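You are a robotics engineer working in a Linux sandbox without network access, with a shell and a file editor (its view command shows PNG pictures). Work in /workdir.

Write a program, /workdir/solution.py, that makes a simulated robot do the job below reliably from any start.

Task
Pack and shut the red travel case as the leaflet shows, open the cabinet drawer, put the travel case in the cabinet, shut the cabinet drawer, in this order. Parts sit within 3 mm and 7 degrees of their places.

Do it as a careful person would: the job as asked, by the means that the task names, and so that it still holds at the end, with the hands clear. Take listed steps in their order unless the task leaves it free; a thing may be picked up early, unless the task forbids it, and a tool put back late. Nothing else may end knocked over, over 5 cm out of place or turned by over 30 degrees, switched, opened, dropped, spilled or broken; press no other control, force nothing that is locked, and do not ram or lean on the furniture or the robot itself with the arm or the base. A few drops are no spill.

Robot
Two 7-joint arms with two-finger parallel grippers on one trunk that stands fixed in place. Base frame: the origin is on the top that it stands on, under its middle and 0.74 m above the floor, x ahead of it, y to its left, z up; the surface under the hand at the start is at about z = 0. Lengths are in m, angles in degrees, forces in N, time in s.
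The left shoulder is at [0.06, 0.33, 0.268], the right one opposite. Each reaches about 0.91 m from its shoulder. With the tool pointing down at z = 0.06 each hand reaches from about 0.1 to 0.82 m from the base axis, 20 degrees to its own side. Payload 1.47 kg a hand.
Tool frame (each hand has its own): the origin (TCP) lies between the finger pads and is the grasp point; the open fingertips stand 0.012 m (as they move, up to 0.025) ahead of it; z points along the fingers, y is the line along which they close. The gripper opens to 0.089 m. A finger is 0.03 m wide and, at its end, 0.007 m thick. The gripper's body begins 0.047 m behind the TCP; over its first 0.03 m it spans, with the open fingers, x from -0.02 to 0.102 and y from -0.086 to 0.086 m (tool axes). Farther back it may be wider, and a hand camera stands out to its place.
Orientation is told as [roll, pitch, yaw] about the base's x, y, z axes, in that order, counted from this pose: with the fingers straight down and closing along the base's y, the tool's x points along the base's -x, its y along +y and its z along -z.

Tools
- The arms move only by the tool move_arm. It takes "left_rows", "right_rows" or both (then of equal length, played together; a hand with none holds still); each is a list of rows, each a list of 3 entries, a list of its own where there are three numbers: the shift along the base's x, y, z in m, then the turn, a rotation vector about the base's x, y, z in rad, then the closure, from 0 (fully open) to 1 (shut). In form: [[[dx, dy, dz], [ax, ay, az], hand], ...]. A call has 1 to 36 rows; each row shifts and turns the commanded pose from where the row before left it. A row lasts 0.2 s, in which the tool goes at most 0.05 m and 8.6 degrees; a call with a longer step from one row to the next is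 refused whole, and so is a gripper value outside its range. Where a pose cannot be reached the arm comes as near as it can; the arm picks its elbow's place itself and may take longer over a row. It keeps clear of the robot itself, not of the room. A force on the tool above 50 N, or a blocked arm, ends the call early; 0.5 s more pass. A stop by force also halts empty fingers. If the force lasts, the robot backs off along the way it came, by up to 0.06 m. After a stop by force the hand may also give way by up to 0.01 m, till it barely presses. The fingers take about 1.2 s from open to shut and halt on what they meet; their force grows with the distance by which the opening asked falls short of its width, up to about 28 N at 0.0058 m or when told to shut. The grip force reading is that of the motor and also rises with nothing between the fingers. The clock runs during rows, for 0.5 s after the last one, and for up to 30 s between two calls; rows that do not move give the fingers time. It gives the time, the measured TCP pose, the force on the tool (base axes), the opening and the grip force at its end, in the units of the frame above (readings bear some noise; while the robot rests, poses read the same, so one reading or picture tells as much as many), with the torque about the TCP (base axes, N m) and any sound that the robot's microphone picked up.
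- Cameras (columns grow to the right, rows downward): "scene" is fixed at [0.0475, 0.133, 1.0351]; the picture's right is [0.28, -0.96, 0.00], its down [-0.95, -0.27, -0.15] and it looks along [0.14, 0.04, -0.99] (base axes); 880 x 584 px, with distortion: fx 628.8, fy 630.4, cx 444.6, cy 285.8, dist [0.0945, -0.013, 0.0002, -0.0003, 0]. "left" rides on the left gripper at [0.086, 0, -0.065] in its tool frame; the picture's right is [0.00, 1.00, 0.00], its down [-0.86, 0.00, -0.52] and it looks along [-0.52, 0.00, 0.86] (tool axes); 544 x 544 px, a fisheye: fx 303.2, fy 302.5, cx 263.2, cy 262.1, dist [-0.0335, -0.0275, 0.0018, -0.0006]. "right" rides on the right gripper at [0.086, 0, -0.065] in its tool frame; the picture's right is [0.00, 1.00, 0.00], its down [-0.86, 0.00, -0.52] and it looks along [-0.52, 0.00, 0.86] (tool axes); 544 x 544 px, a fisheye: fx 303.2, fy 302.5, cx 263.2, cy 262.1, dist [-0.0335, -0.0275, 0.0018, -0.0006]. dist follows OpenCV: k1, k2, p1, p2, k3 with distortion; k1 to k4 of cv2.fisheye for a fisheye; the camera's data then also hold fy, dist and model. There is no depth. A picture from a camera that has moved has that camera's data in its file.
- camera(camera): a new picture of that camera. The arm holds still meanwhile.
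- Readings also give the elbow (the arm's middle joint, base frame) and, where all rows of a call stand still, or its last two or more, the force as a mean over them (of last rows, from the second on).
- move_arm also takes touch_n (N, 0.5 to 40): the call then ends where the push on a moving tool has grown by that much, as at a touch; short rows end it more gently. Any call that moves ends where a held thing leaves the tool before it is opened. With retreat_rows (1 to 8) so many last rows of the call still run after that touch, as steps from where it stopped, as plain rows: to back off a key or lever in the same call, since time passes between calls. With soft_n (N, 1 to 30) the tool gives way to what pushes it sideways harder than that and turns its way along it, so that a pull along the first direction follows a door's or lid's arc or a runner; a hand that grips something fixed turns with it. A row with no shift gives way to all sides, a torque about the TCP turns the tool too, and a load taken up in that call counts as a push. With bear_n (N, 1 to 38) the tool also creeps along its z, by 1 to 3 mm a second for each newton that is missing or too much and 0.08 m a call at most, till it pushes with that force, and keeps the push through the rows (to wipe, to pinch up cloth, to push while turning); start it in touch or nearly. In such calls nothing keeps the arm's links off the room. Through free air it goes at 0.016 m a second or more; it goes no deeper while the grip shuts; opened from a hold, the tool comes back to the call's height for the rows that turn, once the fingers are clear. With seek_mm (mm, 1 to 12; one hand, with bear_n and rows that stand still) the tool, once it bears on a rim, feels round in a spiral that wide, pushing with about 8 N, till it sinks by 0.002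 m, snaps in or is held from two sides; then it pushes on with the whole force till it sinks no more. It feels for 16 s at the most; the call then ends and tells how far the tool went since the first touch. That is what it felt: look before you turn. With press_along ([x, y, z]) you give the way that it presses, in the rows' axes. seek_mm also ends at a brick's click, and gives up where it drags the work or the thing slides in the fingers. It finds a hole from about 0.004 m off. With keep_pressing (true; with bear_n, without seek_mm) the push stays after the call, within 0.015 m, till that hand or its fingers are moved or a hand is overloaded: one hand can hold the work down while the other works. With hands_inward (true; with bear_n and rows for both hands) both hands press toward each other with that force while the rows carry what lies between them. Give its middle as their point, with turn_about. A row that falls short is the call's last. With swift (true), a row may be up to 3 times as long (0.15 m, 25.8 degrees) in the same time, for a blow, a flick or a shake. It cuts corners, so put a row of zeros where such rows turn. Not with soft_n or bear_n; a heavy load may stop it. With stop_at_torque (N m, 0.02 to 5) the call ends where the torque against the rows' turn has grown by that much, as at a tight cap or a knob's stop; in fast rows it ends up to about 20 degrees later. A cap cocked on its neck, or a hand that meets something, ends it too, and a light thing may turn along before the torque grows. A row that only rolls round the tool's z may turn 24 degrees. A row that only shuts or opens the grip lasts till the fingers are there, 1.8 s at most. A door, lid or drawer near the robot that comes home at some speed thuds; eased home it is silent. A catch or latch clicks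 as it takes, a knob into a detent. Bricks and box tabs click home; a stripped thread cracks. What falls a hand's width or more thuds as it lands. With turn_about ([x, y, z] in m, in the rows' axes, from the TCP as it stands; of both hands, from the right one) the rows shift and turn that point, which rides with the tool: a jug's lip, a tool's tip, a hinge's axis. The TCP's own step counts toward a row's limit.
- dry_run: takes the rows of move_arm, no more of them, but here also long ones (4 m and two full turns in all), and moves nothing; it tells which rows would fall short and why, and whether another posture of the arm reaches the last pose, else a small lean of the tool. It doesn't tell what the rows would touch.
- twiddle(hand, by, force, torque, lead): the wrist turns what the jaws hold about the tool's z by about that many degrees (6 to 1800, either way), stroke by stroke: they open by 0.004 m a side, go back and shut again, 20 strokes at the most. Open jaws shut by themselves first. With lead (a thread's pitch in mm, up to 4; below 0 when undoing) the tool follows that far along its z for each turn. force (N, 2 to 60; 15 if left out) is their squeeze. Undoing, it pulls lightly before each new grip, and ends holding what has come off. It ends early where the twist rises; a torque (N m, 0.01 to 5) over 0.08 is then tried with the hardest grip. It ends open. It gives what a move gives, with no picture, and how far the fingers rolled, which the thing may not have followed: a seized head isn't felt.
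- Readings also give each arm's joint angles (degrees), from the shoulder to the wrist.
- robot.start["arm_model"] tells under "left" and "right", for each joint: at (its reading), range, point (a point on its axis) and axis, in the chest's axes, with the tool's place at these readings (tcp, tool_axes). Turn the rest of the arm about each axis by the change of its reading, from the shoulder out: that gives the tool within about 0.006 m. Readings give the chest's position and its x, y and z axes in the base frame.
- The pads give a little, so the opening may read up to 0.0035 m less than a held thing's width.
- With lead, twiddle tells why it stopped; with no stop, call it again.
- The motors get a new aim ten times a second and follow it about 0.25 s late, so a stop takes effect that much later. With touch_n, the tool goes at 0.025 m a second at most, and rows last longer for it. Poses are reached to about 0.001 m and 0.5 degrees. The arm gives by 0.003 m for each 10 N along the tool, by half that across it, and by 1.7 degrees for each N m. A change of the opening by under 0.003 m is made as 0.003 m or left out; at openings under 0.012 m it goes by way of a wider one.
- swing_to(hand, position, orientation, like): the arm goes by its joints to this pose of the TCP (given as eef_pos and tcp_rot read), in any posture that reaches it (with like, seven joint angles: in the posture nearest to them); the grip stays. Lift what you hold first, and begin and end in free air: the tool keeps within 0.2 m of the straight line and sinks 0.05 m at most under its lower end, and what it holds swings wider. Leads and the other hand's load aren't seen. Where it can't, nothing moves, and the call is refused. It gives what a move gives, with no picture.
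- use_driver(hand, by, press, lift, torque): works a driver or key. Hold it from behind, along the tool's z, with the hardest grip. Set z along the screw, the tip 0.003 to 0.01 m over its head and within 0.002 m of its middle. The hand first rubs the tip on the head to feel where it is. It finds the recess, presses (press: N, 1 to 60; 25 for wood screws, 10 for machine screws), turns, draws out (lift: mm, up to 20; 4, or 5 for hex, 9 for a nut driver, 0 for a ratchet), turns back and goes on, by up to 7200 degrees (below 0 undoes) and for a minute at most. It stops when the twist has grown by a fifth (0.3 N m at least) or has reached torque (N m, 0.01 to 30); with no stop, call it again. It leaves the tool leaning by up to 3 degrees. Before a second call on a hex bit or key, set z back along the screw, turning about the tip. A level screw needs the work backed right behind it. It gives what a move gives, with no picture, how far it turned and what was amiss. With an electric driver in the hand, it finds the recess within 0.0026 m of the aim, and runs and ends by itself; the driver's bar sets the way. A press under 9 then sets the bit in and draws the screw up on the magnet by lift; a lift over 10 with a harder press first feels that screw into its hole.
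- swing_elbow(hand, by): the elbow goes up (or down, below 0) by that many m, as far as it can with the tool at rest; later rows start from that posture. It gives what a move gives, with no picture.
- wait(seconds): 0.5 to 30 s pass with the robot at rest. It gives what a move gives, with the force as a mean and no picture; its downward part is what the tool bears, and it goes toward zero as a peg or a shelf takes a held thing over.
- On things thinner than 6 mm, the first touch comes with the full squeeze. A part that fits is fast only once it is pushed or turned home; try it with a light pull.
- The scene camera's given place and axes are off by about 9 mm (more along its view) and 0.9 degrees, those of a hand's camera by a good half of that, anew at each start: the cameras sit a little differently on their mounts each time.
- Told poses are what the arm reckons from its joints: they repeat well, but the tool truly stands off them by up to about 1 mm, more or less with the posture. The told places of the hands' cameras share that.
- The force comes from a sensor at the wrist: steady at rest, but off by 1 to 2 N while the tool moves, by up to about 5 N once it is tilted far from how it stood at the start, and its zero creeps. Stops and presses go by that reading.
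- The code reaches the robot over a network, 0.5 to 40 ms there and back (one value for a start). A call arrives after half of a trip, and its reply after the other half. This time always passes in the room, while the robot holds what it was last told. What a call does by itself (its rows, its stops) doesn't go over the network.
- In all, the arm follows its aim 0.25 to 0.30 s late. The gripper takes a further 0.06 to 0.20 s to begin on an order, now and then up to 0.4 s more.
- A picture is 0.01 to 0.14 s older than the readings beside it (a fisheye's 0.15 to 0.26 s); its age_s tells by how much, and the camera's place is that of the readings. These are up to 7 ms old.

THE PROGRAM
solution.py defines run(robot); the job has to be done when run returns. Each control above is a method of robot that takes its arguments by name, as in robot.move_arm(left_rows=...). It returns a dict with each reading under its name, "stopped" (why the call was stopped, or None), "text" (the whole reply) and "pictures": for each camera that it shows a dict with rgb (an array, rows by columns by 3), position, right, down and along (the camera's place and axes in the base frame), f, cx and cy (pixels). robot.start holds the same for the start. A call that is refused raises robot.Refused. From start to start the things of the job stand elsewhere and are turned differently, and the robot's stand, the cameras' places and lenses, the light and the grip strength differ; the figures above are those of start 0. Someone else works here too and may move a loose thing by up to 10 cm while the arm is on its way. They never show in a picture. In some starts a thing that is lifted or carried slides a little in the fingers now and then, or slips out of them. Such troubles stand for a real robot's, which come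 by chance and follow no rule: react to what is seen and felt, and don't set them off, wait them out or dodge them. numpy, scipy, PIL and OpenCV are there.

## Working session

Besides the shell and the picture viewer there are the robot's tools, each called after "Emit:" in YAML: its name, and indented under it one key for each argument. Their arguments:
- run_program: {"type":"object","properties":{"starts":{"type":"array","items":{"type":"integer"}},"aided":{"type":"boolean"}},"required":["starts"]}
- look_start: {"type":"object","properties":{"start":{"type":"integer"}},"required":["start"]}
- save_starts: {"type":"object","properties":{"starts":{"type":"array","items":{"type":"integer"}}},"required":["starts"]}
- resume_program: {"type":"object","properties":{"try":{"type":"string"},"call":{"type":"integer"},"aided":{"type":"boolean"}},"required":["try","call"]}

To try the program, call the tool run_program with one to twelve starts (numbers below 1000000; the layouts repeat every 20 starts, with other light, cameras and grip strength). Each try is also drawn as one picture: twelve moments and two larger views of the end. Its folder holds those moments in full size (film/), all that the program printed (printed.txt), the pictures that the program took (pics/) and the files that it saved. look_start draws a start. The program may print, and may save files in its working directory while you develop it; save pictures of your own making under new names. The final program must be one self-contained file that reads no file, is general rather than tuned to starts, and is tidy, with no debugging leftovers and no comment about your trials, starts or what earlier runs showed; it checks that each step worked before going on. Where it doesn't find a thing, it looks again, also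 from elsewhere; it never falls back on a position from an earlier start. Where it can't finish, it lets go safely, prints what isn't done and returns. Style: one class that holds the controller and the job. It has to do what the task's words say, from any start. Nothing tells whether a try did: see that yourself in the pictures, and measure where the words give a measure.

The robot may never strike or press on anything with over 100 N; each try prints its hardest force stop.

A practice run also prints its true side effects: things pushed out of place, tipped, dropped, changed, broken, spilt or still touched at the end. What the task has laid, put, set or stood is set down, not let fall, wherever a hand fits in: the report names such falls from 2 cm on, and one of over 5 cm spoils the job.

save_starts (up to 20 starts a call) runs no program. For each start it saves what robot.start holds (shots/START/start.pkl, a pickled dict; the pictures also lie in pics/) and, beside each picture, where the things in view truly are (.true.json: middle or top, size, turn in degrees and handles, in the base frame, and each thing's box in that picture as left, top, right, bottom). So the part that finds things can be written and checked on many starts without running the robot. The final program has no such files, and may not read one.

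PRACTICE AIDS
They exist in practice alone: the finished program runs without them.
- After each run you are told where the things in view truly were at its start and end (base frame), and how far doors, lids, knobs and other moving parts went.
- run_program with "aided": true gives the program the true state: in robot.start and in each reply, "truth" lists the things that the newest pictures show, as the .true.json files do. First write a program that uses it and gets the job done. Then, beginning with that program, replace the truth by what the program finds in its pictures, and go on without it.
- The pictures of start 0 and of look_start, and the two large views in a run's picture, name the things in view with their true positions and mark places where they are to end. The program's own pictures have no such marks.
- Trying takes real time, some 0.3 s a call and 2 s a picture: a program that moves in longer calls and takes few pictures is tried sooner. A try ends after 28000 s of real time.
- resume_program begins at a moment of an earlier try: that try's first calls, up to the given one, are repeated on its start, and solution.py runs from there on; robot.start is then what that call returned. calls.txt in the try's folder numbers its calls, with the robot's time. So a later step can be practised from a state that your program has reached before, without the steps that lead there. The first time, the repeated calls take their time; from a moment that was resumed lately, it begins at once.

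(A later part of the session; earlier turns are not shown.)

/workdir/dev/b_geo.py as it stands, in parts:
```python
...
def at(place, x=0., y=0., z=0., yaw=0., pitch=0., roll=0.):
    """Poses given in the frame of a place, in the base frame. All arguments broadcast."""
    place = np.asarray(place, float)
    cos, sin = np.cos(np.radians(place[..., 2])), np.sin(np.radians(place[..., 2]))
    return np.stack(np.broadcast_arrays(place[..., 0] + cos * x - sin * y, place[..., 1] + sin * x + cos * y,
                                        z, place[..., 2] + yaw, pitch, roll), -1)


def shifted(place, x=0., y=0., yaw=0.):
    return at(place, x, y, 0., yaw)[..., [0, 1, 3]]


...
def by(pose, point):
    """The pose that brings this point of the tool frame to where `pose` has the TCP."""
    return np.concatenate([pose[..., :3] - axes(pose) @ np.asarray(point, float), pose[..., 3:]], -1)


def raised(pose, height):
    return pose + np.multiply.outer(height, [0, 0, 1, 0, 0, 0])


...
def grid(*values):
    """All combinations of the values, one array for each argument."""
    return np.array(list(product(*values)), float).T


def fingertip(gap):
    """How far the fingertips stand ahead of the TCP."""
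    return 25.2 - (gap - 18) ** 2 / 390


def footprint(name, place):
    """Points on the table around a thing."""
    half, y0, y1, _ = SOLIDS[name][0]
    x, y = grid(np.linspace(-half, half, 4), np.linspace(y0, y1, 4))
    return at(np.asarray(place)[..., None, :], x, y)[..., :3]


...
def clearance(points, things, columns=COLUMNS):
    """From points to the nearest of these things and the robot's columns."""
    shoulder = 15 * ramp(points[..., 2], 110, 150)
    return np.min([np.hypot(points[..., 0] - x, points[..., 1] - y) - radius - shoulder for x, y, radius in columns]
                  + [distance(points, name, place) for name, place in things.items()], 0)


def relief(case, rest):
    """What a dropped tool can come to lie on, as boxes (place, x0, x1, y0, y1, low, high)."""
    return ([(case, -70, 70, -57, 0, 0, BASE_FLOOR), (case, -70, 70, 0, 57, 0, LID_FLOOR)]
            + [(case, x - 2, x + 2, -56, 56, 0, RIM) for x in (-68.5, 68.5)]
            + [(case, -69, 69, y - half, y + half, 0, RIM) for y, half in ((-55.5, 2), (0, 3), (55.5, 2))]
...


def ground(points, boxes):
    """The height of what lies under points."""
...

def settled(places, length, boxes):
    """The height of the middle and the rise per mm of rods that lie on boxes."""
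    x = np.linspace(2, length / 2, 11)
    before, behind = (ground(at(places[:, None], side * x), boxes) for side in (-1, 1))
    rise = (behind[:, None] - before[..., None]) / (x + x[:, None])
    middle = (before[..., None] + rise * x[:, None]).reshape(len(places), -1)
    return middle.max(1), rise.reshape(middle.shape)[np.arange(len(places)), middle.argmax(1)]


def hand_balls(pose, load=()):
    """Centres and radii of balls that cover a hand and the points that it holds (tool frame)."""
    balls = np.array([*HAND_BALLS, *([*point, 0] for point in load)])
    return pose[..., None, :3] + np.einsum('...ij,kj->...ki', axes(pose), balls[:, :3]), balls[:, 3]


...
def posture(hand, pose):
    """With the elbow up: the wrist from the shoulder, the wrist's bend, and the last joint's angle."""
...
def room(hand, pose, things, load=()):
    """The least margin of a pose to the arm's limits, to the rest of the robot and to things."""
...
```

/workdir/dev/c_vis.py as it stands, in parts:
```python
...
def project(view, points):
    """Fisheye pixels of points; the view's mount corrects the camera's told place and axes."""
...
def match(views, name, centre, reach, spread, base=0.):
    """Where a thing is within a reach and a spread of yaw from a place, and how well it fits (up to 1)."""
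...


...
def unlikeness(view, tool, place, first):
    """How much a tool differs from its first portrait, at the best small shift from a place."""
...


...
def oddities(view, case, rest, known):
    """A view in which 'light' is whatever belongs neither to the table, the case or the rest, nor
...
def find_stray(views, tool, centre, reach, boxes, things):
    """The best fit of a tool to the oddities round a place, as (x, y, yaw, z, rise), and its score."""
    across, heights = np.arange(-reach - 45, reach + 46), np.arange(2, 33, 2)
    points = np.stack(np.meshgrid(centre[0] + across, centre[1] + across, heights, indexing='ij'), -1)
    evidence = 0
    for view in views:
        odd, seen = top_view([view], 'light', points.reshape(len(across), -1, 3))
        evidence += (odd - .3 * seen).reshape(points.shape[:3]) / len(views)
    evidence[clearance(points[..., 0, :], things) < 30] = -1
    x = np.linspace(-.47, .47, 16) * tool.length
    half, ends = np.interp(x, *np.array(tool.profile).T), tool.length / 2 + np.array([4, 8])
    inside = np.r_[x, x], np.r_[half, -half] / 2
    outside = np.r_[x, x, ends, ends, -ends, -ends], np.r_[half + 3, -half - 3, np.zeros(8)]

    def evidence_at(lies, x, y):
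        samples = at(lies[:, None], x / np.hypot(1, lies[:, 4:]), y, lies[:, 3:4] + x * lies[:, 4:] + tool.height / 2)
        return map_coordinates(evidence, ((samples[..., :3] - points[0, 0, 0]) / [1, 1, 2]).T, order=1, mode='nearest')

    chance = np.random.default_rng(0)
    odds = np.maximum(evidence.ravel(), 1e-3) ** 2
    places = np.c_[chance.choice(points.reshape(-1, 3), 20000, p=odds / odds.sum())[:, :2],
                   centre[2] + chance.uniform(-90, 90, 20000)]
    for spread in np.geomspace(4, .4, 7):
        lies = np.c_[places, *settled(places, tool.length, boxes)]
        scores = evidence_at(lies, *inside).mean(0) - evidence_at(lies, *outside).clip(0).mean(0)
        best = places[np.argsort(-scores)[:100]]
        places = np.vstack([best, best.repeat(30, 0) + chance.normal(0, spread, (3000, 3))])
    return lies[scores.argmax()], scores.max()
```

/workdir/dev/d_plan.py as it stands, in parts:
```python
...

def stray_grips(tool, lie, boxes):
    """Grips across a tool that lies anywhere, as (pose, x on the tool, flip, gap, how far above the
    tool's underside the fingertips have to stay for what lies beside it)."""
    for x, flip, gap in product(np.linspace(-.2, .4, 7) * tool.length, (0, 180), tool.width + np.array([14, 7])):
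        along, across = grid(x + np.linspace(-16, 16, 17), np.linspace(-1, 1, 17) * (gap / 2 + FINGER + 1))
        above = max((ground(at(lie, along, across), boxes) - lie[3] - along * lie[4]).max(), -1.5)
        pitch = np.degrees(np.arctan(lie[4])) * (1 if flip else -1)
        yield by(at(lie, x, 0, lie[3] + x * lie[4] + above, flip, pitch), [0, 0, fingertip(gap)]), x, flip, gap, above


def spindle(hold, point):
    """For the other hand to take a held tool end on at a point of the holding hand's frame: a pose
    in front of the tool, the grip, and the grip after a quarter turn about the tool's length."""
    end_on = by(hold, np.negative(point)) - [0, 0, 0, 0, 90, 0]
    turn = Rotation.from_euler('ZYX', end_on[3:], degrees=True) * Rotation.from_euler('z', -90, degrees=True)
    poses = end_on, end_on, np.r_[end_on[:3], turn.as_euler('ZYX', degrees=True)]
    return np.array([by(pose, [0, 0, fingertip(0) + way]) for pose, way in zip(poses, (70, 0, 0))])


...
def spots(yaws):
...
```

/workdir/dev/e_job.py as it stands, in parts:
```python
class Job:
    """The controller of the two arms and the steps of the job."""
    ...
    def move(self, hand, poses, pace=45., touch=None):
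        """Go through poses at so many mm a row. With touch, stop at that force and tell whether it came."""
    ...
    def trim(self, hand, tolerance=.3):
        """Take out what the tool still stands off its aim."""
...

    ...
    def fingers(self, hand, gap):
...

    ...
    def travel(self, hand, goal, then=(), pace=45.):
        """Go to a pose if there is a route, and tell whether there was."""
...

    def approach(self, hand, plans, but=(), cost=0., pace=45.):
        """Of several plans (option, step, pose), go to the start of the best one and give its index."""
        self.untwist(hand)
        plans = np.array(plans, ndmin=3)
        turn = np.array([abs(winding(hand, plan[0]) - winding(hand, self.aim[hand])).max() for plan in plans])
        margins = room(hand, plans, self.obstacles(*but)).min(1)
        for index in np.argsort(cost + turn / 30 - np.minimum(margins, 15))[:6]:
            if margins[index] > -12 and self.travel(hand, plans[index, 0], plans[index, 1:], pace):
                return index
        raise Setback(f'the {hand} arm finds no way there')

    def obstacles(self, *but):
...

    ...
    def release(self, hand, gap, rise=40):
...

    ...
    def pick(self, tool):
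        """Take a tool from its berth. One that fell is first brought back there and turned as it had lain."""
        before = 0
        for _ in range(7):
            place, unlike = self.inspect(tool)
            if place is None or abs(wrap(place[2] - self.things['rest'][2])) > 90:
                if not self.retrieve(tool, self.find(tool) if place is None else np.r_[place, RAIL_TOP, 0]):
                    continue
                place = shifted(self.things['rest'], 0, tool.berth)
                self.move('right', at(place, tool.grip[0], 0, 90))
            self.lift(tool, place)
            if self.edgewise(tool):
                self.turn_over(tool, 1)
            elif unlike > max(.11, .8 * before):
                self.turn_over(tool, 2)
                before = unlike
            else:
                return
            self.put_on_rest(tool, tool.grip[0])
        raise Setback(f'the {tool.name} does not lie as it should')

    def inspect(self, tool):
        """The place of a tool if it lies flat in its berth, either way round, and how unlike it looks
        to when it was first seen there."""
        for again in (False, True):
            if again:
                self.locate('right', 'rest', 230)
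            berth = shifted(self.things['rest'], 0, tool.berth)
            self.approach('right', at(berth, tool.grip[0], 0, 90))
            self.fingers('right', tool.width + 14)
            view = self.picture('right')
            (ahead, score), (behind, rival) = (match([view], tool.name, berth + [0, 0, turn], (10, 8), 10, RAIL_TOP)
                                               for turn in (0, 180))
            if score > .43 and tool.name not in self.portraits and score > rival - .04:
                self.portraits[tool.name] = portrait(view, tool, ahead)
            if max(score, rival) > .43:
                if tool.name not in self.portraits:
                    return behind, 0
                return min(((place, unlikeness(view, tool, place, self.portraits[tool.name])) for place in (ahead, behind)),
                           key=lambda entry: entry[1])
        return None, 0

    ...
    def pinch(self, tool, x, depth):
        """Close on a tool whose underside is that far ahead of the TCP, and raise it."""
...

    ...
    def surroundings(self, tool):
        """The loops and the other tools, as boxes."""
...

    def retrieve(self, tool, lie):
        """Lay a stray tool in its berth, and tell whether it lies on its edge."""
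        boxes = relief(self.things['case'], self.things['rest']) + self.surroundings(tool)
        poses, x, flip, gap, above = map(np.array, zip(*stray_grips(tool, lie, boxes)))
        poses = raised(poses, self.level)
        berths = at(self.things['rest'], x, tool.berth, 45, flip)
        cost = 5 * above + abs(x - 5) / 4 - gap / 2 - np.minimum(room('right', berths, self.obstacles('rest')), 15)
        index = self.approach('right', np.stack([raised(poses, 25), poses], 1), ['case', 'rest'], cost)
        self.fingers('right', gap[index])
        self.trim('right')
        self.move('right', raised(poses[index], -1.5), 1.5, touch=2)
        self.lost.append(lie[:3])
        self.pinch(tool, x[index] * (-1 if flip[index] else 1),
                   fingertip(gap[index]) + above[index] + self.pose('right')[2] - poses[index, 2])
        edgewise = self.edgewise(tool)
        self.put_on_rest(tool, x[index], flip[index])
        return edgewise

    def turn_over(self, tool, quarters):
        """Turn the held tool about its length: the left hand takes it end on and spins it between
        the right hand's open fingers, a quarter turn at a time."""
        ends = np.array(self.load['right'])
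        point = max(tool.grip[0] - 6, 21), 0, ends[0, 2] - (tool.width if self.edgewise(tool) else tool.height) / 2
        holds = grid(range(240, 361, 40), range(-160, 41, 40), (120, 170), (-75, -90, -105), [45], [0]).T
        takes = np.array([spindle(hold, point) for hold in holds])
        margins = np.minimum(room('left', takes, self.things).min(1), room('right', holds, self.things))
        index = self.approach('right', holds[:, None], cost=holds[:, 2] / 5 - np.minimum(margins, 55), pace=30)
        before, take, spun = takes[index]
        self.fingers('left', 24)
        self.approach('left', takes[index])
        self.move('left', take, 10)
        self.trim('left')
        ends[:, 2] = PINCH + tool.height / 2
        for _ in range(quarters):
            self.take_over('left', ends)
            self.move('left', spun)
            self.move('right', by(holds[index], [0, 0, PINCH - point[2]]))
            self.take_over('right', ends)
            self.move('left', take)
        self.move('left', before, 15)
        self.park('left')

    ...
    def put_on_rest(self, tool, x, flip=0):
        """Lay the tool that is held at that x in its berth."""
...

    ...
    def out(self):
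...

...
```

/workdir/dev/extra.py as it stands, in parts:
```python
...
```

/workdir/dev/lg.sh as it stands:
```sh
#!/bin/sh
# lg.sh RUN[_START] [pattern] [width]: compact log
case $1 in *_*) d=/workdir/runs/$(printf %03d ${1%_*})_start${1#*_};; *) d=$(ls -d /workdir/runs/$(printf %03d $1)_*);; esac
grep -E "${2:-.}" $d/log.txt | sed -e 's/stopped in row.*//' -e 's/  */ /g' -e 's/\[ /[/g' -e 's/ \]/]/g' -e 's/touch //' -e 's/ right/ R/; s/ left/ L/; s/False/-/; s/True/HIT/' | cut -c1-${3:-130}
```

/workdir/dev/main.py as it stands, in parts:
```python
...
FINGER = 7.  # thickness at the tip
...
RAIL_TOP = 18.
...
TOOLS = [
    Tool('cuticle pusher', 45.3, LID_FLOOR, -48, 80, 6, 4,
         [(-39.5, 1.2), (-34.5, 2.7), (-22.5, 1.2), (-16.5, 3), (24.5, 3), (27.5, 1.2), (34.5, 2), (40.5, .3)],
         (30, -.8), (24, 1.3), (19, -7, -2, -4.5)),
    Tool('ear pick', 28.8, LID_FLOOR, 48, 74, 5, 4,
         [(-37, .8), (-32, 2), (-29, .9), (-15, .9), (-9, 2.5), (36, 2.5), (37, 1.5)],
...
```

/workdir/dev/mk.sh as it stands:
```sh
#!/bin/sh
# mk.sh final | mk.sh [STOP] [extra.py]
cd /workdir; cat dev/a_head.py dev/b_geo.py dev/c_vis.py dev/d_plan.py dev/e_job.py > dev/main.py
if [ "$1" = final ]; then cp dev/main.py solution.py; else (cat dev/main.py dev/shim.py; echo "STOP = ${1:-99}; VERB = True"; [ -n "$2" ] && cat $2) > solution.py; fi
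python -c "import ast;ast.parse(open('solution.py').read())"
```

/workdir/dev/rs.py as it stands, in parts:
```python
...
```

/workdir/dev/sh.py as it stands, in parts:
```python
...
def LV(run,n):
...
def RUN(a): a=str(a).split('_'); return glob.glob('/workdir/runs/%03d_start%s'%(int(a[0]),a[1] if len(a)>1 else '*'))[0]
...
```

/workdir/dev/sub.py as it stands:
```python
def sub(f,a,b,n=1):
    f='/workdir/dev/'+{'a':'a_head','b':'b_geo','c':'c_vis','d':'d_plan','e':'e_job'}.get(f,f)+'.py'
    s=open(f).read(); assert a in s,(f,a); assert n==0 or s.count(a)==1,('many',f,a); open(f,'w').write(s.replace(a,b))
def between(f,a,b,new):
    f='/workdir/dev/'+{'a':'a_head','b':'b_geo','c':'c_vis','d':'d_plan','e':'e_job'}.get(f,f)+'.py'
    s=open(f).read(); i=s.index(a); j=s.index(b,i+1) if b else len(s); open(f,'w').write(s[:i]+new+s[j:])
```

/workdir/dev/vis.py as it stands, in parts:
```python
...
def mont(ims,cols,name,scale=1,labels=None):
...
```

```bash
cd /workdir; cat > dev/rec.sh <<'EOF'
#!/bin/sh
/workdir/dev/lg.sh $1 "TRUE|^[a-z]|closed|stray|unlike|retrieve|^Trace" 150 | sed -e 's/closed \(.\) \[.* \([-0-9.]*\) [-0-9.]* [-0-9.]* [-0-9.]*\] gap \([0-9.]*\) grip.*/\1@\2:\3/' -e 's/TRUE [a-z ]*/T/' -e 's/stray//' -e 's/unlike/u/' -e 's/R@[0-9][0-9][0-9][0-9.]*:0.0//' | tr '\n' ' ' | sed -e 's/  */ /g' -e 's/pack the/\n&/g'; echo
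EOF
chmod +x dev/rec.sh; dev/rec.sh 64
```

```text
 T[275. -146. 20.] -103.0 tilt 0 u 0.000 R@43.:6.0 R@63.4:0.0 
pack the cuticle pusher: TEST drop T[232. -52. 7.] -98.0 tilt 165 u 0.000 R@81.5:0.0 100 [232.5 -52.4 -98.4 7.8 -0.2] 0.39 10 [232.1 -52.1 -96.8 7.8 -0.2] 0.34 T[232. -52. 7.] -98.0 tilt 165 R@28.:6.0 retrieve - T[274. -146. 20.] -102.0 tilt 180 u 0.293 R@42.9:6.0 L@137.4:6.0 R@118.:4.3 L@138.4:4.3 R@118.3:6.0 T[275. -146. 20.] -102.0 tilt 0 u 0.071 R@42.9:6.0 T[274. -147. 20.] -102.0 tilt 0 u 0.109 T[368. -166. 20.] -103.0 tilt 0 u 0.000 R@41.3:5.3 R@62.7:0.0 
pack the ear pick: TEST drop T[300. -50. 2.] -114.0 tilt 0 u 0.000 R@81.9:0.0 100 [300.1 -48.2 -109.3 0. 0.] 0.45 10 [299.7 -47.4 -108.8 0. 0.] 0.52 T[300. -50. 2.] -114.0 tilt 0 R@25.4:4.8 retrieve - T[367. -168. 20.] -102.0 tilt 0 u 0.081 R@41.2:5.3 T[369. -167. 20.] -103.0 tilt 0 u 0.068 T[305. -152. 20.] -103.0 tilt 0 u 0.000 R@42.3:9.2 R@62.7:0.0 
pack the nail file: TEST drop T[260. -49. 15.] -134.0 tilt 19 u 0.000 R@81.2:0.0 100 [257.9 -50.6 -131.4 11.7 -0.3] 0.36 10 [261.3 -46.5 -129.3 13.1 0.2] 0.35 T[260. -49. 15.] -134.0 tilt 19 R@38.6:9.2 retrieve - T[298. -158. 24.] -114.0 tilt 17 u 0.301 R@45.1:8.9 retrieve - T[307. -149. 22.] 80.0 tilt 8 u 0.155 R@42.8:6.0 L@147.7:5.6 R@120.2:4.3 T[323. -125. 13.] 73.0 tilt 163 u 0.000 R@81.2:0.0 100 [323.1 -127.7 71.2 13.5 -0.3] 0.44 10 [324.2 -125.3 71. 12.6 -0.3] 0.49 T[323. -125. 13.] 73.0 tilt 163 R@28.6:9.2 retrieve - T[284. -187. 12.] -112.0 tilt 164 u 0.000 R@80.6:0.0 100 [286.1 -187.1 73. 12.6 0.3] 0.17 100 [284.7 -188.1 -109.8 12.6 -0.3] 0.30 100 [354.6 -100.8 -198. 0. 0.] 0.00 100 [287.1 -182.4 -111. 14.5 -0.4] 0.20 100 [283. -189.4 -110.7 11.8 -0.3] 0.41 10 [283.4 -189.5 -109.8 11.8 -0.3] 0.43 T[284. -187. 12.] -112.0 tilt 164 
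pack the nail file: the R arm finds no way there T[284. -187. 12.] -112.0 tilt 164 u 0.000 R@81.4:0.0 100 [286.4 -187.3 73.4 12.6 0.3] 0.18 100 [284.8 -187.3 -110.1 12.6 -0.3] 0.29 100 [343.8 -90. -55.3 0. 0.] 0.00 100 [285.2 -186.9 -109.1 12.6 -0.3] 0.19 100 [283.2 -189.7 -110.5 11.8 -0.3] 0.39 10 [283.5 -189.8 -109.6 11.8 -0.3] 0.42 T[284. -187. 12.] -112.0 tilt 164 
pack the nail file: the R arm finds no way there T[284. -187. 12.] -112.0 tilt 164 u 0.000 R@81.6:0.0 100 [285.2 -188.8 71.4 12.6 0.3] 0.16 100 [284.7 -187.6 -109.7 12.6 -0.3] 0.31 10 [283.8 -189.8 -109.2 11.8 -0.3] 0.37 T[284. -187. 12.] -112.0 tilt 164 
pack the nail file: the R arm finds no way there T[284. -187. 12.] -112.0 tilt 164 u 0.000 R@82.:0.0 100 [286.2 -187.3 73.2 12.6 0.3] 0.18 100 [284.7 -187.8 -109.8 12.6 -0.3] 0.32 10 [282.7 -187. -113.9 12.6 -0.3] 0.37 T[284. -187. 12.] -112.0 tilt 164 R@48.4:0.0 
pack the nail file: the grip missed the nail file T[284. -187. 12.] -112.0 tilt 164 u 0.000 R@81.7:0.0 100 [284.6 -188.2 -110.1 12.6 -0.3] 0.37 10 [283.8 -189.7 -109.3 11.8 -0.3] 0.35 T[284. -187. 12.] -112.0 tilt 164 
pack the nail file: the R arm finds no way there 
```

```bash
cd /workdir; dev/lg.sh 64 "pic|stray|^[a-z]|DRY|dry" 60 | awk '/nail file: TEST/{f=1} f' | awk '/pic/{printf "%s ",$2; next}{print}' | head -14; cat > dev/t12.py <<'EOF'
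# t12.py RUN toolindex laidcount n n n [n n n ...]: stray finder on triples of views
exec(open('/workdir/dev/sh.py').read().split("if __name__")[0])
run=RUN(sys.argv[1]); tool=TOOLS[int(sys.argv[2])]; ns=list(map(int,sys.argv[4:])); ims=[]
for k in range(0,len(ns),3):
    vs=[LV(run,n) for n in ns[k:k+3]]; j=Job.__new__(Job); j.things=th=vs[-1]['things']; j.laid={t.name for t in TOOLS[:int(sys.argv[3])]}
    tv=[v for n,v in vs[-1]['T'].items() if n.endswith(tool.name)][0]; P=np.r_[1000*np.array(tv['centre'][:2]),tv['yaw']]
    known=j.surroundings(tool); os_=[oddities(v,th['case'],th['rest'],known) for v in vs]
    lie,s=find_stray(os_,tool,P+[5,5,0],20,relief(th['case'],th['rest'])+known,j.obstacles('case','rest')); print(lie,s,P,tv['centre'][2],tv['tilt'])
    for o in os_:
        im=np.uint8(np.dstack([o['light']*o['seen']*255,o['light']*o['seen']*255,(1-o['seen'])*160])*.3+.7*o['rgb'])
        im=cv2.resize(im,None,fx=2,fy=2,interpolation=cv2.INTER_CUBIC)
        e=at(lie,np.array([-.5,.5])*tool.length/np.hypot(1,lie[4]),0,lie[3]+2+np.array([-.5,.5])*tool.length*lie[4])[:,:3]
        a,b=np.int32(2*project(o,e)); cv2.line(im,tuple(a),tuple(b),(255,0,0)); cv2.circle(im,tuple(a),4,(255,0,0)); c=np.clip((a+b)//2,200,888); ims.append(im[c[1]-200:c[1]+200,c[0]-200:c[0]+200])
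mont(ims,3,'v/a.png')
EOF
```

```text
pack the nail file: TEST drop
29 30 31 32 33 34 35  stray 100 [257.9 -50.6 -131.4 11.7 -0.3] 0.36
36 37 38  stray 10 [261.3 -46.5 -129.3 13.1 0.2] 0.35
39 40 41 42 43 44 45 46 47  stray 100 [323.1 -127.7 71.2 13.5 -0.3] 0.44
48 49 50  stray 10 [324.2 -125.3 71. 12.6 -0.3] 0.49
51 52 53 54 55 56 57  stray 100 [286.1 -187.1 73. 12.6 0.3] 0.17
58 59 60  stray 100 [284.7 -188.1 -109.8 12.6 -0.3] 0.30
61 62 63  stray 100 [354.6 -100.8 -198. 0. 0.] 0.00
64 65 66  stray 100 [287.1 -182.4 -111. 14.5 -0.4] 0.20
67 68 69  stray 100 [283. -189.4 -110.7 11.8 -0.3] 0.41
70 71 72  stray 10 [283.4 -189.5 -109.8 11.8 -0.3] 0.43
pack the nail file: the R arm finds no way there
73 74 75 76 77 78 79  stray 100 [286.4 -187.3 73.4 12.6 0.3] 0.18
80 81 82  stray 100 [284.8 -187.3 -110.1 12.6 -0.3] 0.29
```

```bash
cd /workdir; python dev/t12.py 64 2 0 33 34 35 36 37 38 70 71 72
```

```text
[ 258.2   -50.6  -131.03   11.7    -0.29] 0.3620947 [ 260.  -49. -134.] 0.015 19
[ 258.13  -50.85 -130.37   11.7    -0.29] 0.35106483 [ 260.  -49. -134.] 0.015 19
[ 283.37 -189.48 -109.87   11.8    -0.3 ] 0.42478183 [ 284. -187. -112.] 0.012 164
```

View /workdir/v/a.png

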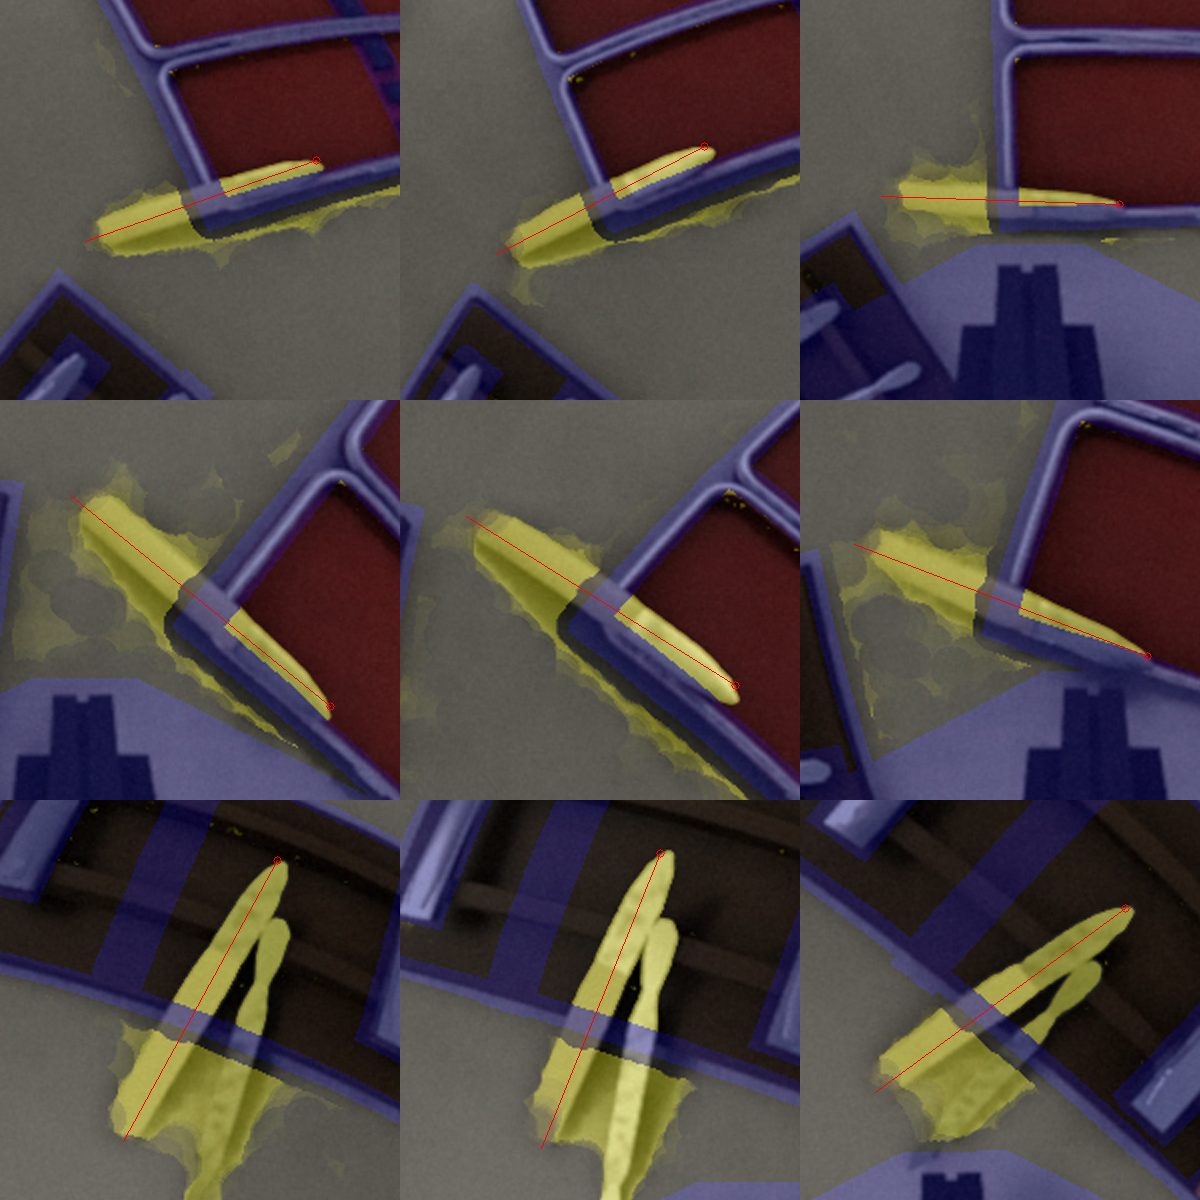

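```bash
cd /workdir; dev/lg.sh 64 "." 260 | grep -B6 -A1 -m1 "finds no way"; cat > /tmp/t.py <<'EOF'
exec(open('/workdir/dev/sh.py').read().split("if __name__")[0])
v=LV(RUN(64),72); j=Job.__new__(Job); j.things=v['things']; j.laid=set(); tool=TOOLS[2]; lie=np.array([283.4,-189.5,-109.8,11.8,-0.3])
boxes=relief(j.things['case'],j.things['rest'])+j.surroundings(tool)
poses,x,flip,gap,above=map(np.array,zip(*stray_grips(tool,lie,boxes)))
print(np.c_[x,flip,gap,above,room('right',poses,j.obstacles('case','rest')),posture('right',poses)[1],np.linalg.norm(posture('right',poses)[0],axis=-1)][::2])
EOF
python /tmp/t.py
```

```text
 pic 70 R [279. -283.4 51. -82.5 18.1 0.5] j [16 -27 -20 176 15 33 -112] t=828
 pic 71 R [325.9 -245. 51.4 -82.5 18.1 0.5] j [29 -15 -21 167 26 28 -112] t=831
 pic 72 R [296.3 -231.9 66.2 -62.2 6.1 0.3] j [25 -23 -7 170 5 34 -103] t=835
 stray 10 [283.4 -189.5 -109.8 11.8 -0.3] 0.43
 TRUE nail file [284. -187. 12.] -112.0 tilt 164
 find nail file [283.4 -189.5 -109.8 11.8 -0.3]
pack the nail file: the R arm finds no way there
 swing L [-33 -18 -24 117 -7 79 6] [0 -46 0 142 0 68 0] 
[[-16.     0.    23.    10.2    7.76  20.69 147.76]
 [-16.   180.    23.    10.2    7.76  20.69 147.76]
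 [ -8.     0.    23.    12.     2.3   21.39 142.3 ]
 [ -8.   180.    23.    12.     2.3   21.39 142.3 ]
 [  0.     0.    23.    12.    -2.93  21.61 137.07]
 [  0.   180.    23.    12.    -2.93  21.61 137.07]
 [  8.     0.    23.    12.    -7.96  21.87 132.04]
 [  8.   180.    23.    12.    -7.96  21.87 132.04]
 [ 16.     0.    23.    12.   -12.76  22.17 127.24]
 [ 16.   180.    23.    12.   -12.76  22.17 127.24]
 [ 24.     0.    23.     0.2  -15.01  18.47 124.99]
 [ 24.   180.    23.     0.2  -15.01  18.47 124.99]
 [ 32.     0.    23.     2.6  -19.7   19.51 120.3 ]
 [ 32.   180.    23.     2.6  -19.7   19.51 120.3 ]]
```

```bash
cd /workdir; cat > dev/t10.py <<'EOF'
exec(open('/workdir/dev/sh.py').read().split("if __name__")[0])
def mk(feat):
    def portrait(view, tool, places):
        x, y = grid(np.arange(-tool.length / 2 - 2, tool.length / 2 + 6, .5), np.linspace(-.6, .6, 5))
        points = at(places[..., None, :], x, y * np.interp(x, *np.array(tool.profile).T), RAIL_TOP + 2)
        pixels = project(view, points[..., :3]).T[::-1]
        return np.stack([map_coordinates(image, pixels, order=1).T for image in feat(view)], -1)
    return portrait
def chroma(v):
    im=np.log(cv2.GaussianBlur(v['rgb'].astype(np.float32),(0,0),.7)+1); return im[...,0]-im[...,2]
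sets=[(62,i,[8*i+1+2*k for k in range(4)]) for i in range(2)]+[(63,i,[8*i+1+2*k for k in range(4)]) for i in range(6)]
ns=[int(l.split()[1]) for l in open(RUN(64)+'/log.txt') if l.startswith('  pic')]
sets+=[(64,2,[28,39,40])]
for name,feat in (('gb',lambda v:(np.log(v['green']),v['blue'])),('gc',lambda v:(np.log(v['green']),.6*chroma(v)))):
  portrait=mk(feat); print(name)
  for run,i,ns in sets:
        tool=TOOLS[i]; vs=[LV(RUN(run),n) for n in ns]; berth=shifted(vs[0]['things']['rest'],0,tool.berth)
        ref=portrait(vs[0],tool,match(vs[:1],tool.name,berth,(10,8),10,RAIL_TOP)[0]); out=[]
        for v in vs[1:]:
            (a,s),(b,r)=[match([v],tool.name,berth+[0,0,t],(10,8),10,RAIL_TOP) for t in (0,180)]
            out.append('%.2f/%.2f u %.3f/%.3f'%(s,r,unlikeness(v,tool,a,ref),unlikeness(v,tool,b,ref)))
        print(run,tool.name[:8].ljust(8),' | '.join(out))
EOF
python dev/t10.py
```

```text
gb
62 cuticle  0.36/0.41 u 0.378/0.496 | 0.69/0.60 u 0.330/0.383 | 0.66/0.54 u 0.046/0.450
62 ear pick 0.33/0.22 u 0.437/0.527 | 0.53/0.31 u 0.443/0.575 | 0.67/0.43 u 0.094/0.543
63 cuticle  0.39/0.42 u 0.407/0.471 | 0.66/0.58 u 0.294/0.332 | 0.63/0.57 u 0.082/0.351
63 ear pick 0.39/0.29 u 0.470/0.550 | 0.50/0.31 u 0.391/0.497 | 0.61/0.43 u 0.077/0.387
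63 nail fil 0.06/-0.02 u 0.535/0.714 | 0.73/0.63 u 0.149/0.212 | 0.72/0.64 u 0.024/0.240
63 fingerna -0.36/-0.45 u 0.789/0.795 | 0.67/0.44 u 0.283/0.412 | 0.73/0.55 u 0.049/0.456
63 toenail  -0.33/-0.44 u 0.809/0.955 | 0.69/0.56 u 0.266/0.458 | 0.68/0.58 u 0.042/0.498
63 tweezers -0.05/-0.01 u 0.828/0.864 | 0.74/0.69 u 0.137/0.260 | 0.76/0.70 u 0.058/0.318
64 nail fil 0.56/0.54 u 0.312/0.301 | 0.51/0.55 u 0.155/0.233
gc
62 cuticle  0.36/0.41 u 0.381/0.499 | 0.69/0.60 u 0.330/0.384 | 0.66/0.54 u 0.047/0.452
62 ear pick 0.33/0.22 u 0.502/0.595 | 0.53/0.31 u 0.477/0.652 | 0.67/0.43 u 0.121/0.619
63 cuticle  0.39/0.42 u 0.409/0.474 | 0.66/0.58 u 0.294/0.333 | 0.63/0.57 u 0.083/0.352
63 ear pick 0.39/0.29 u 0.529/0.611 | 0.50/0.31 u 0.446/0.589 | 0.61/0.43 u 0.127/0.472
63 nail fil 0.06/-0.02 u 0.543/0.718 | 0.73/0.63 u 0.150/0.220 | 0.72/0.64 u 0.025/0.247
63 fingerna -0.36/-0.45 u 0.798/0.806 | 0.67/0.44 u 0.284/0.413 | 0.73/0.55 u 0.051/0.457
63 toenail  -0.33/-0.44 u 0.821/0.971 | 0.69/0.56 u 0.266/0.460 | 0.68/0.58 u 0.043/0.500
63 tweezers -0.05/-0.01 u 0.683/0.749 | 0.74/0.69 u 0.111/0.222 | 0.76/0.70 u 0.065/0.268
64 nail fil 0.56/0.54 u 0.316/0.309 | 0.51/0.55 u 0.167/0.234
```

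```bash
cd /workdir; cat > /tmp/ed.py <<'EOF'
exec(open('dev/sub.py').read())
between('b', 'def settled(', 'def hand_balls(', '''def settled(places, length, boxes):
    """The height of the middle and the rise per mm of rods (x, y, yaw, point of balance) that lie on boxes."""
    x, balance = np.linspace(2, length / 2, 11), places[:, 3:]
    before, behind = (ground(at(places[:, None], np.clip(balance + side * x, -length / 2, length / 2)), boxes)
                      for side in (-1, 1))
    rise = (behind[:, None] - before[..., None]) / (x + x[:, None])
    height = (before[..., None] + rise * x[:, None]).reshape(len(places), -1)
    rise = rise.reshape(height.shape)[np.arange(len(places)), height.argmax(1)]
    return height.max(1) - rise * balance[:, 0], rise


''')
sub('c', """                   centre[2] + chance.uniform(-90, 90, 20000)]
    for spread in np.geomspace(4, .4, 7):
        lies = np.c_[places, *settled(places, tool.length, boxes)]""", """                   chance.uniform([centre[2] - 90, -10], [centre[2] + 90, 10], (20000, 2))]
    for spread in np.geomspace(4, .4, 7):
        lies = np.c_[places[:, :3], *settled(places, tool.length, boxes)]""")
sub('c', "places = np.vstack([best, best.repeat(30, 0) + chance.normal(0, spread, (3000, 3))])",
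 "places = np.vstack([best, best.repeat(30, 0) + chance.normal(0, spread, (3000, 4))])\n        places[:, 3] = np.clip(places[:, 3], -10, 10)")
between('d', 'def stray_grips(', 'def spindle(', '''def stray_grips(tool, lie, boxes):
    """Grips across a tool that lies anywhere, as (pose, x on the tool, gap, how far above the tool's
    underside the fingertips have to stay for what lies beside it)."""
    for x, gap, lean in product(np.linspace(-.3, .4, 8) * tool.length, tool.width + np.array([14, 7]), (0, 15, -15)):
        along, across = grid(np.linspace(-16, 16, 17), np.linspace(-1, 1, 17) * (gap / 2 + FINGER + 1))
        slope, under = -np.tan(np.radians(lean)), lie[3] + x * lie[4]
        z = max((ground(at(lie, x + along, across), boxes) - along * slope).max(), under - 3)
        for flip, pitch in ((0, lean), (180, -lean)):
            yield by(at(lie, x, 0, z, flip, pitch), [0, 0, fingertip(gap)]), x, gap, z - under - 8 * abs(lie[4] - slope)


''')
between('e', '    def retrieve(', '    def turn_over(', '''    def retrieve(self, tool, lie):
        """Lay a stray tool in its berth, and tell whether it lies there on its edge. One that may
        not come to be level in the hand is laid on the bare table instead, to be taken anew."""
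        boxes = relief(self.things['case'], self.things['rest']) + self.surroundings(tool)
        poses, x, gap, above = map(np.array, zip(*stray_grips(tool, lie, boxes)))
        poses, flip = raised(poses, self.level), (poses[:, 3] - lie[2]).round()
        berths = at(self.things['rest'], x, tool.berth, 45, flip)
        cost = (3 * np.clip(above, -1, 6) ** 2 * np.sign(above) + abs(x - 5) / 3 - gap / 2 + abs(poses[:, 4]) / 2
                - np.minimum(room('right', berths, self.obstacles('rest')), 15))
        index = self.approach('right', np.stack([raised(poses, 25), poses], 1), ['case', 'rest'], cost)
        pose, x, flip = poses[index], x[index], flip[index]
        self.fingers('right', gap[index])
        self.trim('right')
        self.move('right', raised(pose, -1.5), 1.5, touch=2)
        self.lost.append(lie[:3])
        self.pinch(tool, -x if flip else x, self.pose('right')[2] - self.level - lie[3])
        if lie[4] or pose[4] or lie[3] not in (0, RAIL_TOP):
            return self.put_on_table(x, flip)
        edgewise = self.edgewise(tool)
        self.put_on_rest(tool, x, flip)
        return edgewise

    def put_on_table(self, x, flip):
        """Lay the tool that is held at that x on a free spot nearby."""
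        places = spots((-60, -90, -120))
        poses = at(places, x, 0, fingertip(0) + self.level, flip)
        free = np.minimum(clearance(footprint('shut case', places), self.things).min(-1), room('right', poses, self.things))
        cost = np.linalg.norm(places[:, :2] - self.aim['right'][:2], axis=1) / 20 - np.minimum(free, 25)
        index = self.approach('right', np.stack([raised(poses, 30), poses], 1), cost=cost, pace=30)
        self.move('right', poses[index], 2, touch=6)
        self.release('right', self.gap('right') + 14)
        self.lost.append(places[index])

''')
sub('e', """                return min(((place, unlikeness(view, tool, place, self.portraits[tool.name])) for place in (ahead, behind)),
                           key=lambda entry: entry[1])
""", """                first, second = (unlikeness(view, tool, place, self.portraits[tool.name]) for place in (ahead, behind))
                return (ahead, first) if first - second < 2 * (score - rival) else (behind, second)
""")
sub('e', """        for index in np.argsort(cost + turn / 30 - np.minimum(margins, 15))[:6]:
            if margins[index] > -12 and self.travel(hand, plans[index, 0], plans[index, 1:], pace):""", """        order = np.argsort(cost + turn / 30 - np.minimum(margins, 15))
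        for index in order[margins[order] > -12][:6]:
            if self.travel(hand, plans[index, 0], plans[index, 1:], pace):""")
sub('e', "        for _ in range(7):\n            place, unlike", "        for _ in range(8):\n            place, unlike")
EOF
python /tmp/ed.py; python dev/t12.py 64 2 0 33 34 35 36 37 38 70 71 72; sed -i 's/^DROPS = .*/DROPS = {2: (.55, 0, 0, None), 3: (.5, 0, 0, None), 4: (.45, 0, 0, None), 5: (.6, 0, 0, None)}/' dev/extra.py; python dev/rs.py 47_8 7 11 | tail -1; python - <<'EOF'
st=[eval(l) for l in open('/workdir/runs/064_start8/states.txt')]; print([(s[0],s[1]) for s in st])
EOF
python dev/rs.py 64 7 11
```

```text
[ 257.99  -50.62 -131.18   11.63   -0.27] 0.36359715 [ 260.  -49. -134.] 0.015 19
[ 257.24  -50.66 -131.78   11.71   -0.23] 0.35757166 [ 260.  -49. -134.] 0.015 19
[ 283.37 -189.26 -110.16   11.02   -0.36] 0.4361798 [ 284. -187. -112.] 0.012 164
047_start8 232
[(136, 5), (154, 5), (275, 6), (291, 6), (366, 7), (382, 7), (658, 7), (755, 7), (815, 7), (882, 7)]
064_start8 366
```

Emit:
resume_program:
  try: "064_start8"
  call: 366
  aided: true

```text
start 8: the program ran to its end; ended at 1216 s after 578 calls; force stops 0; side effects: none; picture: runs/065_start8/film.png
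truly, at the start (base frame, m): travel case middle [0.304, -0.028, 0.007], turned -74.0 degrees; knurled cuticle pusher middle [0.235, -0.201, 0.02], turned -83.0 degrees; brass ear pick middle [0.33, -0.189, 0.02], turned -83.0 degrees; pocket nail file middle [0.266, -0.197, 0.02], turned -83.0 degrees; fingernail clipper middle [0.203, -0.205, 0.021], turned -83.0 degrees; slant tweezers middle [0.362, -0.185, 0.021], turned -83.0 degrees; toenail clipper middle [0.298, -0.193, 0.022], turned -83.0 degrees; cabinet drawer middle [0.401, 0.362, 0.034], slid to 0.0 (shut 0.0, open 0.135); manicure leaflet middle [0.534, -0.071, 0.133], turned -81.0 degrees; one drawer cabinet middle [0.429, 0.356, 0.046], turned -102.0 degrees; travel case lid middle [0.36, -0.012, 0.004], turned to 180.0 degrees (shut 0.0, open 180.0); knurled cuticle pusher elastic middle [0.37, 0.013, 0.009], slid to -0.0 (shut 0.0, open 0.004); brass ear pick elastic middle [0.354, 0.009, 0.009], slid to -0.0 (shut 0.0, open 0.004); pocket nail file elastic middle [0.338, 0.004, 0.009], slid to -0.0 (shut 0.0, open 0.004); fingernail clipper elastic middle [0.315, -0.002, 0.007], slid to -0.0 (shut 0.0, open 0.004); slant tweezers elastic middle [0.299, -0.006, 0.007], slid to -0.0 (shut 0.0, open 0.004)
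truly, at the end (base frame, m): travel case middle [0.247, 0.055, 0.007], turned -131.0 degrees; knurled cuticle pusher middle [0.274, -0.147, 0.02], turned -103.0 degrees; brass ear pick middle [0.368, -0.166, 0.02], turned -103.0 degrees; pocket nail file middle [0.303, -0.156, 0.02], turned -103.0 degrees; fingernail clipper middle [0.241, -0.138, 0.021], turned -102.0 degrees; slant tweezers middle [0.399, -0.172, 0.02], turned 77.0 degrees; toenail clipper middle [0.335, -0.161, 0.022], turned -103.0 degrees; cabinet drawer middle [0.401, 0.362, 0.034], slid to 0.0 (shut 0.0, open 0.135); tool rest middle [0.32, -0.155, 0.009], turned -103.0 degrees; manicure leaflet middle [0.534, -0.071, 0.133], turned -81.0 degrees; knurled cuticle pusher elastic middle [0.318, 0.024, 0.009], slid to -0.0 (shut 0.0, open 0.004); travel case lid middle [0.291, 0.018, 0.004], turned to 180.0 degrees (shut 0.0, open 180.0); brass ear pick elastic middle [0.305, 0.035, 0.009], slid to -0.0 (shut 0.0, open 0.004); pocket nail file elastic middle [0.293, 0.045, 0.009], slid to -0.0 (shut 0.0, open 0.004); fingernail clipper elastic middle [0.274, 0.061, 0.007], slid to -0.0 (shut 0.0, open 0.004); slant tweezers elastic middle [0.262, 0.072, 0.007], slid to -0.0 (shut 0.0, open 0.004)
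truly, parts that move: cabinet drawer slides from 0 (shut) to 135 (open) mm: 0 at the start, 0 to 0 on the way, 0 at the end; travel case lid turns from 0 (shut) to 180 (open) degrees: 180 at the start, 180 to 180 on the way, 180 at the end; knurled cuticle pusher elastic slides from 0 (shut) to 4 (open) mm: -0 at the start, -0 to -0 on the way, -0 at the end; brass ear pick elastic slides from 0 (shut) to 4 (open) mm: -0 at the start, -0 to -0 on the way, -0 at the end; pocket nail file elastic slides from 0 (shut) to 4 (open) mm: -0 at the start, -0 to -0 on the way, -0 at the end; fingernail clipper elastic slides from 0 (shut) to 4 (open) mm: -0 at the start, -0 to -0 on the way, -0 at the end; slant tweezers elastic slides from 0 (shut) to 4 (open) mm: -0 at the start, -0 to -0 on the way, -0 at the end; toenail clipper elastic slides from 0 (shut) to 4 (open) mm: -0 at the start, -0 to -0 on the way, -0 at the end
pack the nail file: TEST drop
pack the fingernail clipper: TEST drop
pack the toenail clipper: TEST drop
pack the tweezers: TEST drop
Done.
```

```bash
cd /workdir; dev/rec.sh 65
```

```text
 T[305. -152. 20.] -103.0 tilt 0 u 0.000 R@42.2:9.2 R@63.4:0.0 
pack the nail file: TEST drop T[261. -51. 14.] -118.0 tilt 18 u 0.000 R@81.1:0.0 100 [260.1 -52.5 -115.9 12.5 -0.3] 0.45 10 [260.2 -52.4 -115.5 12.3 -0.3] 0.44 T[261. -51. 14.] -118.0 tilt 18 R@38.6:9.2 retrieve None T[171. -100. 2.] -120.0 tilt 0 u 0.000 R@80.8:0.0 100 [170.2 -102.1 -119.2 0. 0.] 0.58 10 [171.2 -100.4 -118.9 0. 0.] 0.60 T[171. -100. 2.] -120.0 tilt 0 R@25.5:9.2 retrieve - T[305. -151. 20.] -102.0 tilt 0 u 0.027 R@42.6:9.2 T[304. -157. 20.] -103.0 tilt 0 u 0.210 T[243. -138. 21.] -103.0 tilt 0 u 0.000 R@45.7:10.0 R@64.9:0.0 
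pack the fingernail clipper: TEST drop T[232. -55. 3.] -117.0 tilt 0 u 0.000 R@81.6:0.0 100 [232.3 -57.7 -117.3 0. 0.] 0.51 10 [231. -60.4 -115.2 0. 0.] 0.55 T[232. -55. 3.] -117.0 tilt 0 R@25.3:10.0 retrieve - T[244. -133. 21.] -102.0 tilt 0 u 0.082 R@45.5:10.0 T[242. -138. 21.] -102.0 tilt 0 u 0.081 T[336. -159. 22.] -103.0 tilt 0 u 0.000 R@45.9:12.0 R@65.3:0.0 
pack the toenail clipper: TEST drop T[284. -76. 8.] -116.0 tilt 8 u 0.000 R@81.3:0.0 100 [285.8 -78.5 -108.7 10.5 0.5] 0.33 10 [287.2 -75.1 -109.3 9.7 0.4] 0.36 T[284. -76. 8.] -116.0 tilt 8 R@33.:12.0 retrieve None T[150. -103. 4.] -90.0 tilt 0 u 0.000 R@81.:0.0 100 [149.3 -104.9 -89.3 0. 0.] 0.60 10 [150.3 -104. -89.6 0. 0.] 0.63 T[150. -103. 4.] -90.0 tilt 0 R@25.3:12.0 retrieve - T[336. -159. 22.] -103.0 tilt 0 u 0.029 R@45.6:12.0 T[336. -161. 22.] -103.0 tilt 0 u 0.045 T[399. -174. 21.] -103.0 tilt 0 u 0.000 R@43.:7.6 R@63.6:0.0 
pack the tweezers: TEST drop T[280. -55. 4.] -119.0 tilt 90 u 0.000 R@81.7:0.0 100 [280.5 -59.1 -123.5 0. 0.] 0.57 10 [279.3 -60.9 -121.2 0. 0.] 0.63 T[280. -55. 4.] -119.0 tilt 90 R@25.5:5.3 retrieve HIT R@42.9:5.3 L@136.8:4.8 R@118.8:7.6 T[400. -167. 21.] -102.0 tilt 0 u 0.251 R@43.4:7.6 retrieve - T[399. -171. 21.] 77.0 tilt 0 u 0.177 R@43.:7.2 L@135.9:7.6 R@119.:4.0 L@136.2:4.3 R@118.9:7.2 T[399. -171. 20.] 77.0 tilt 177 u 0.133 R@43.6:7.2 T[399. -172. 20.] 77.0 tilt 177 u 0.080 
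```

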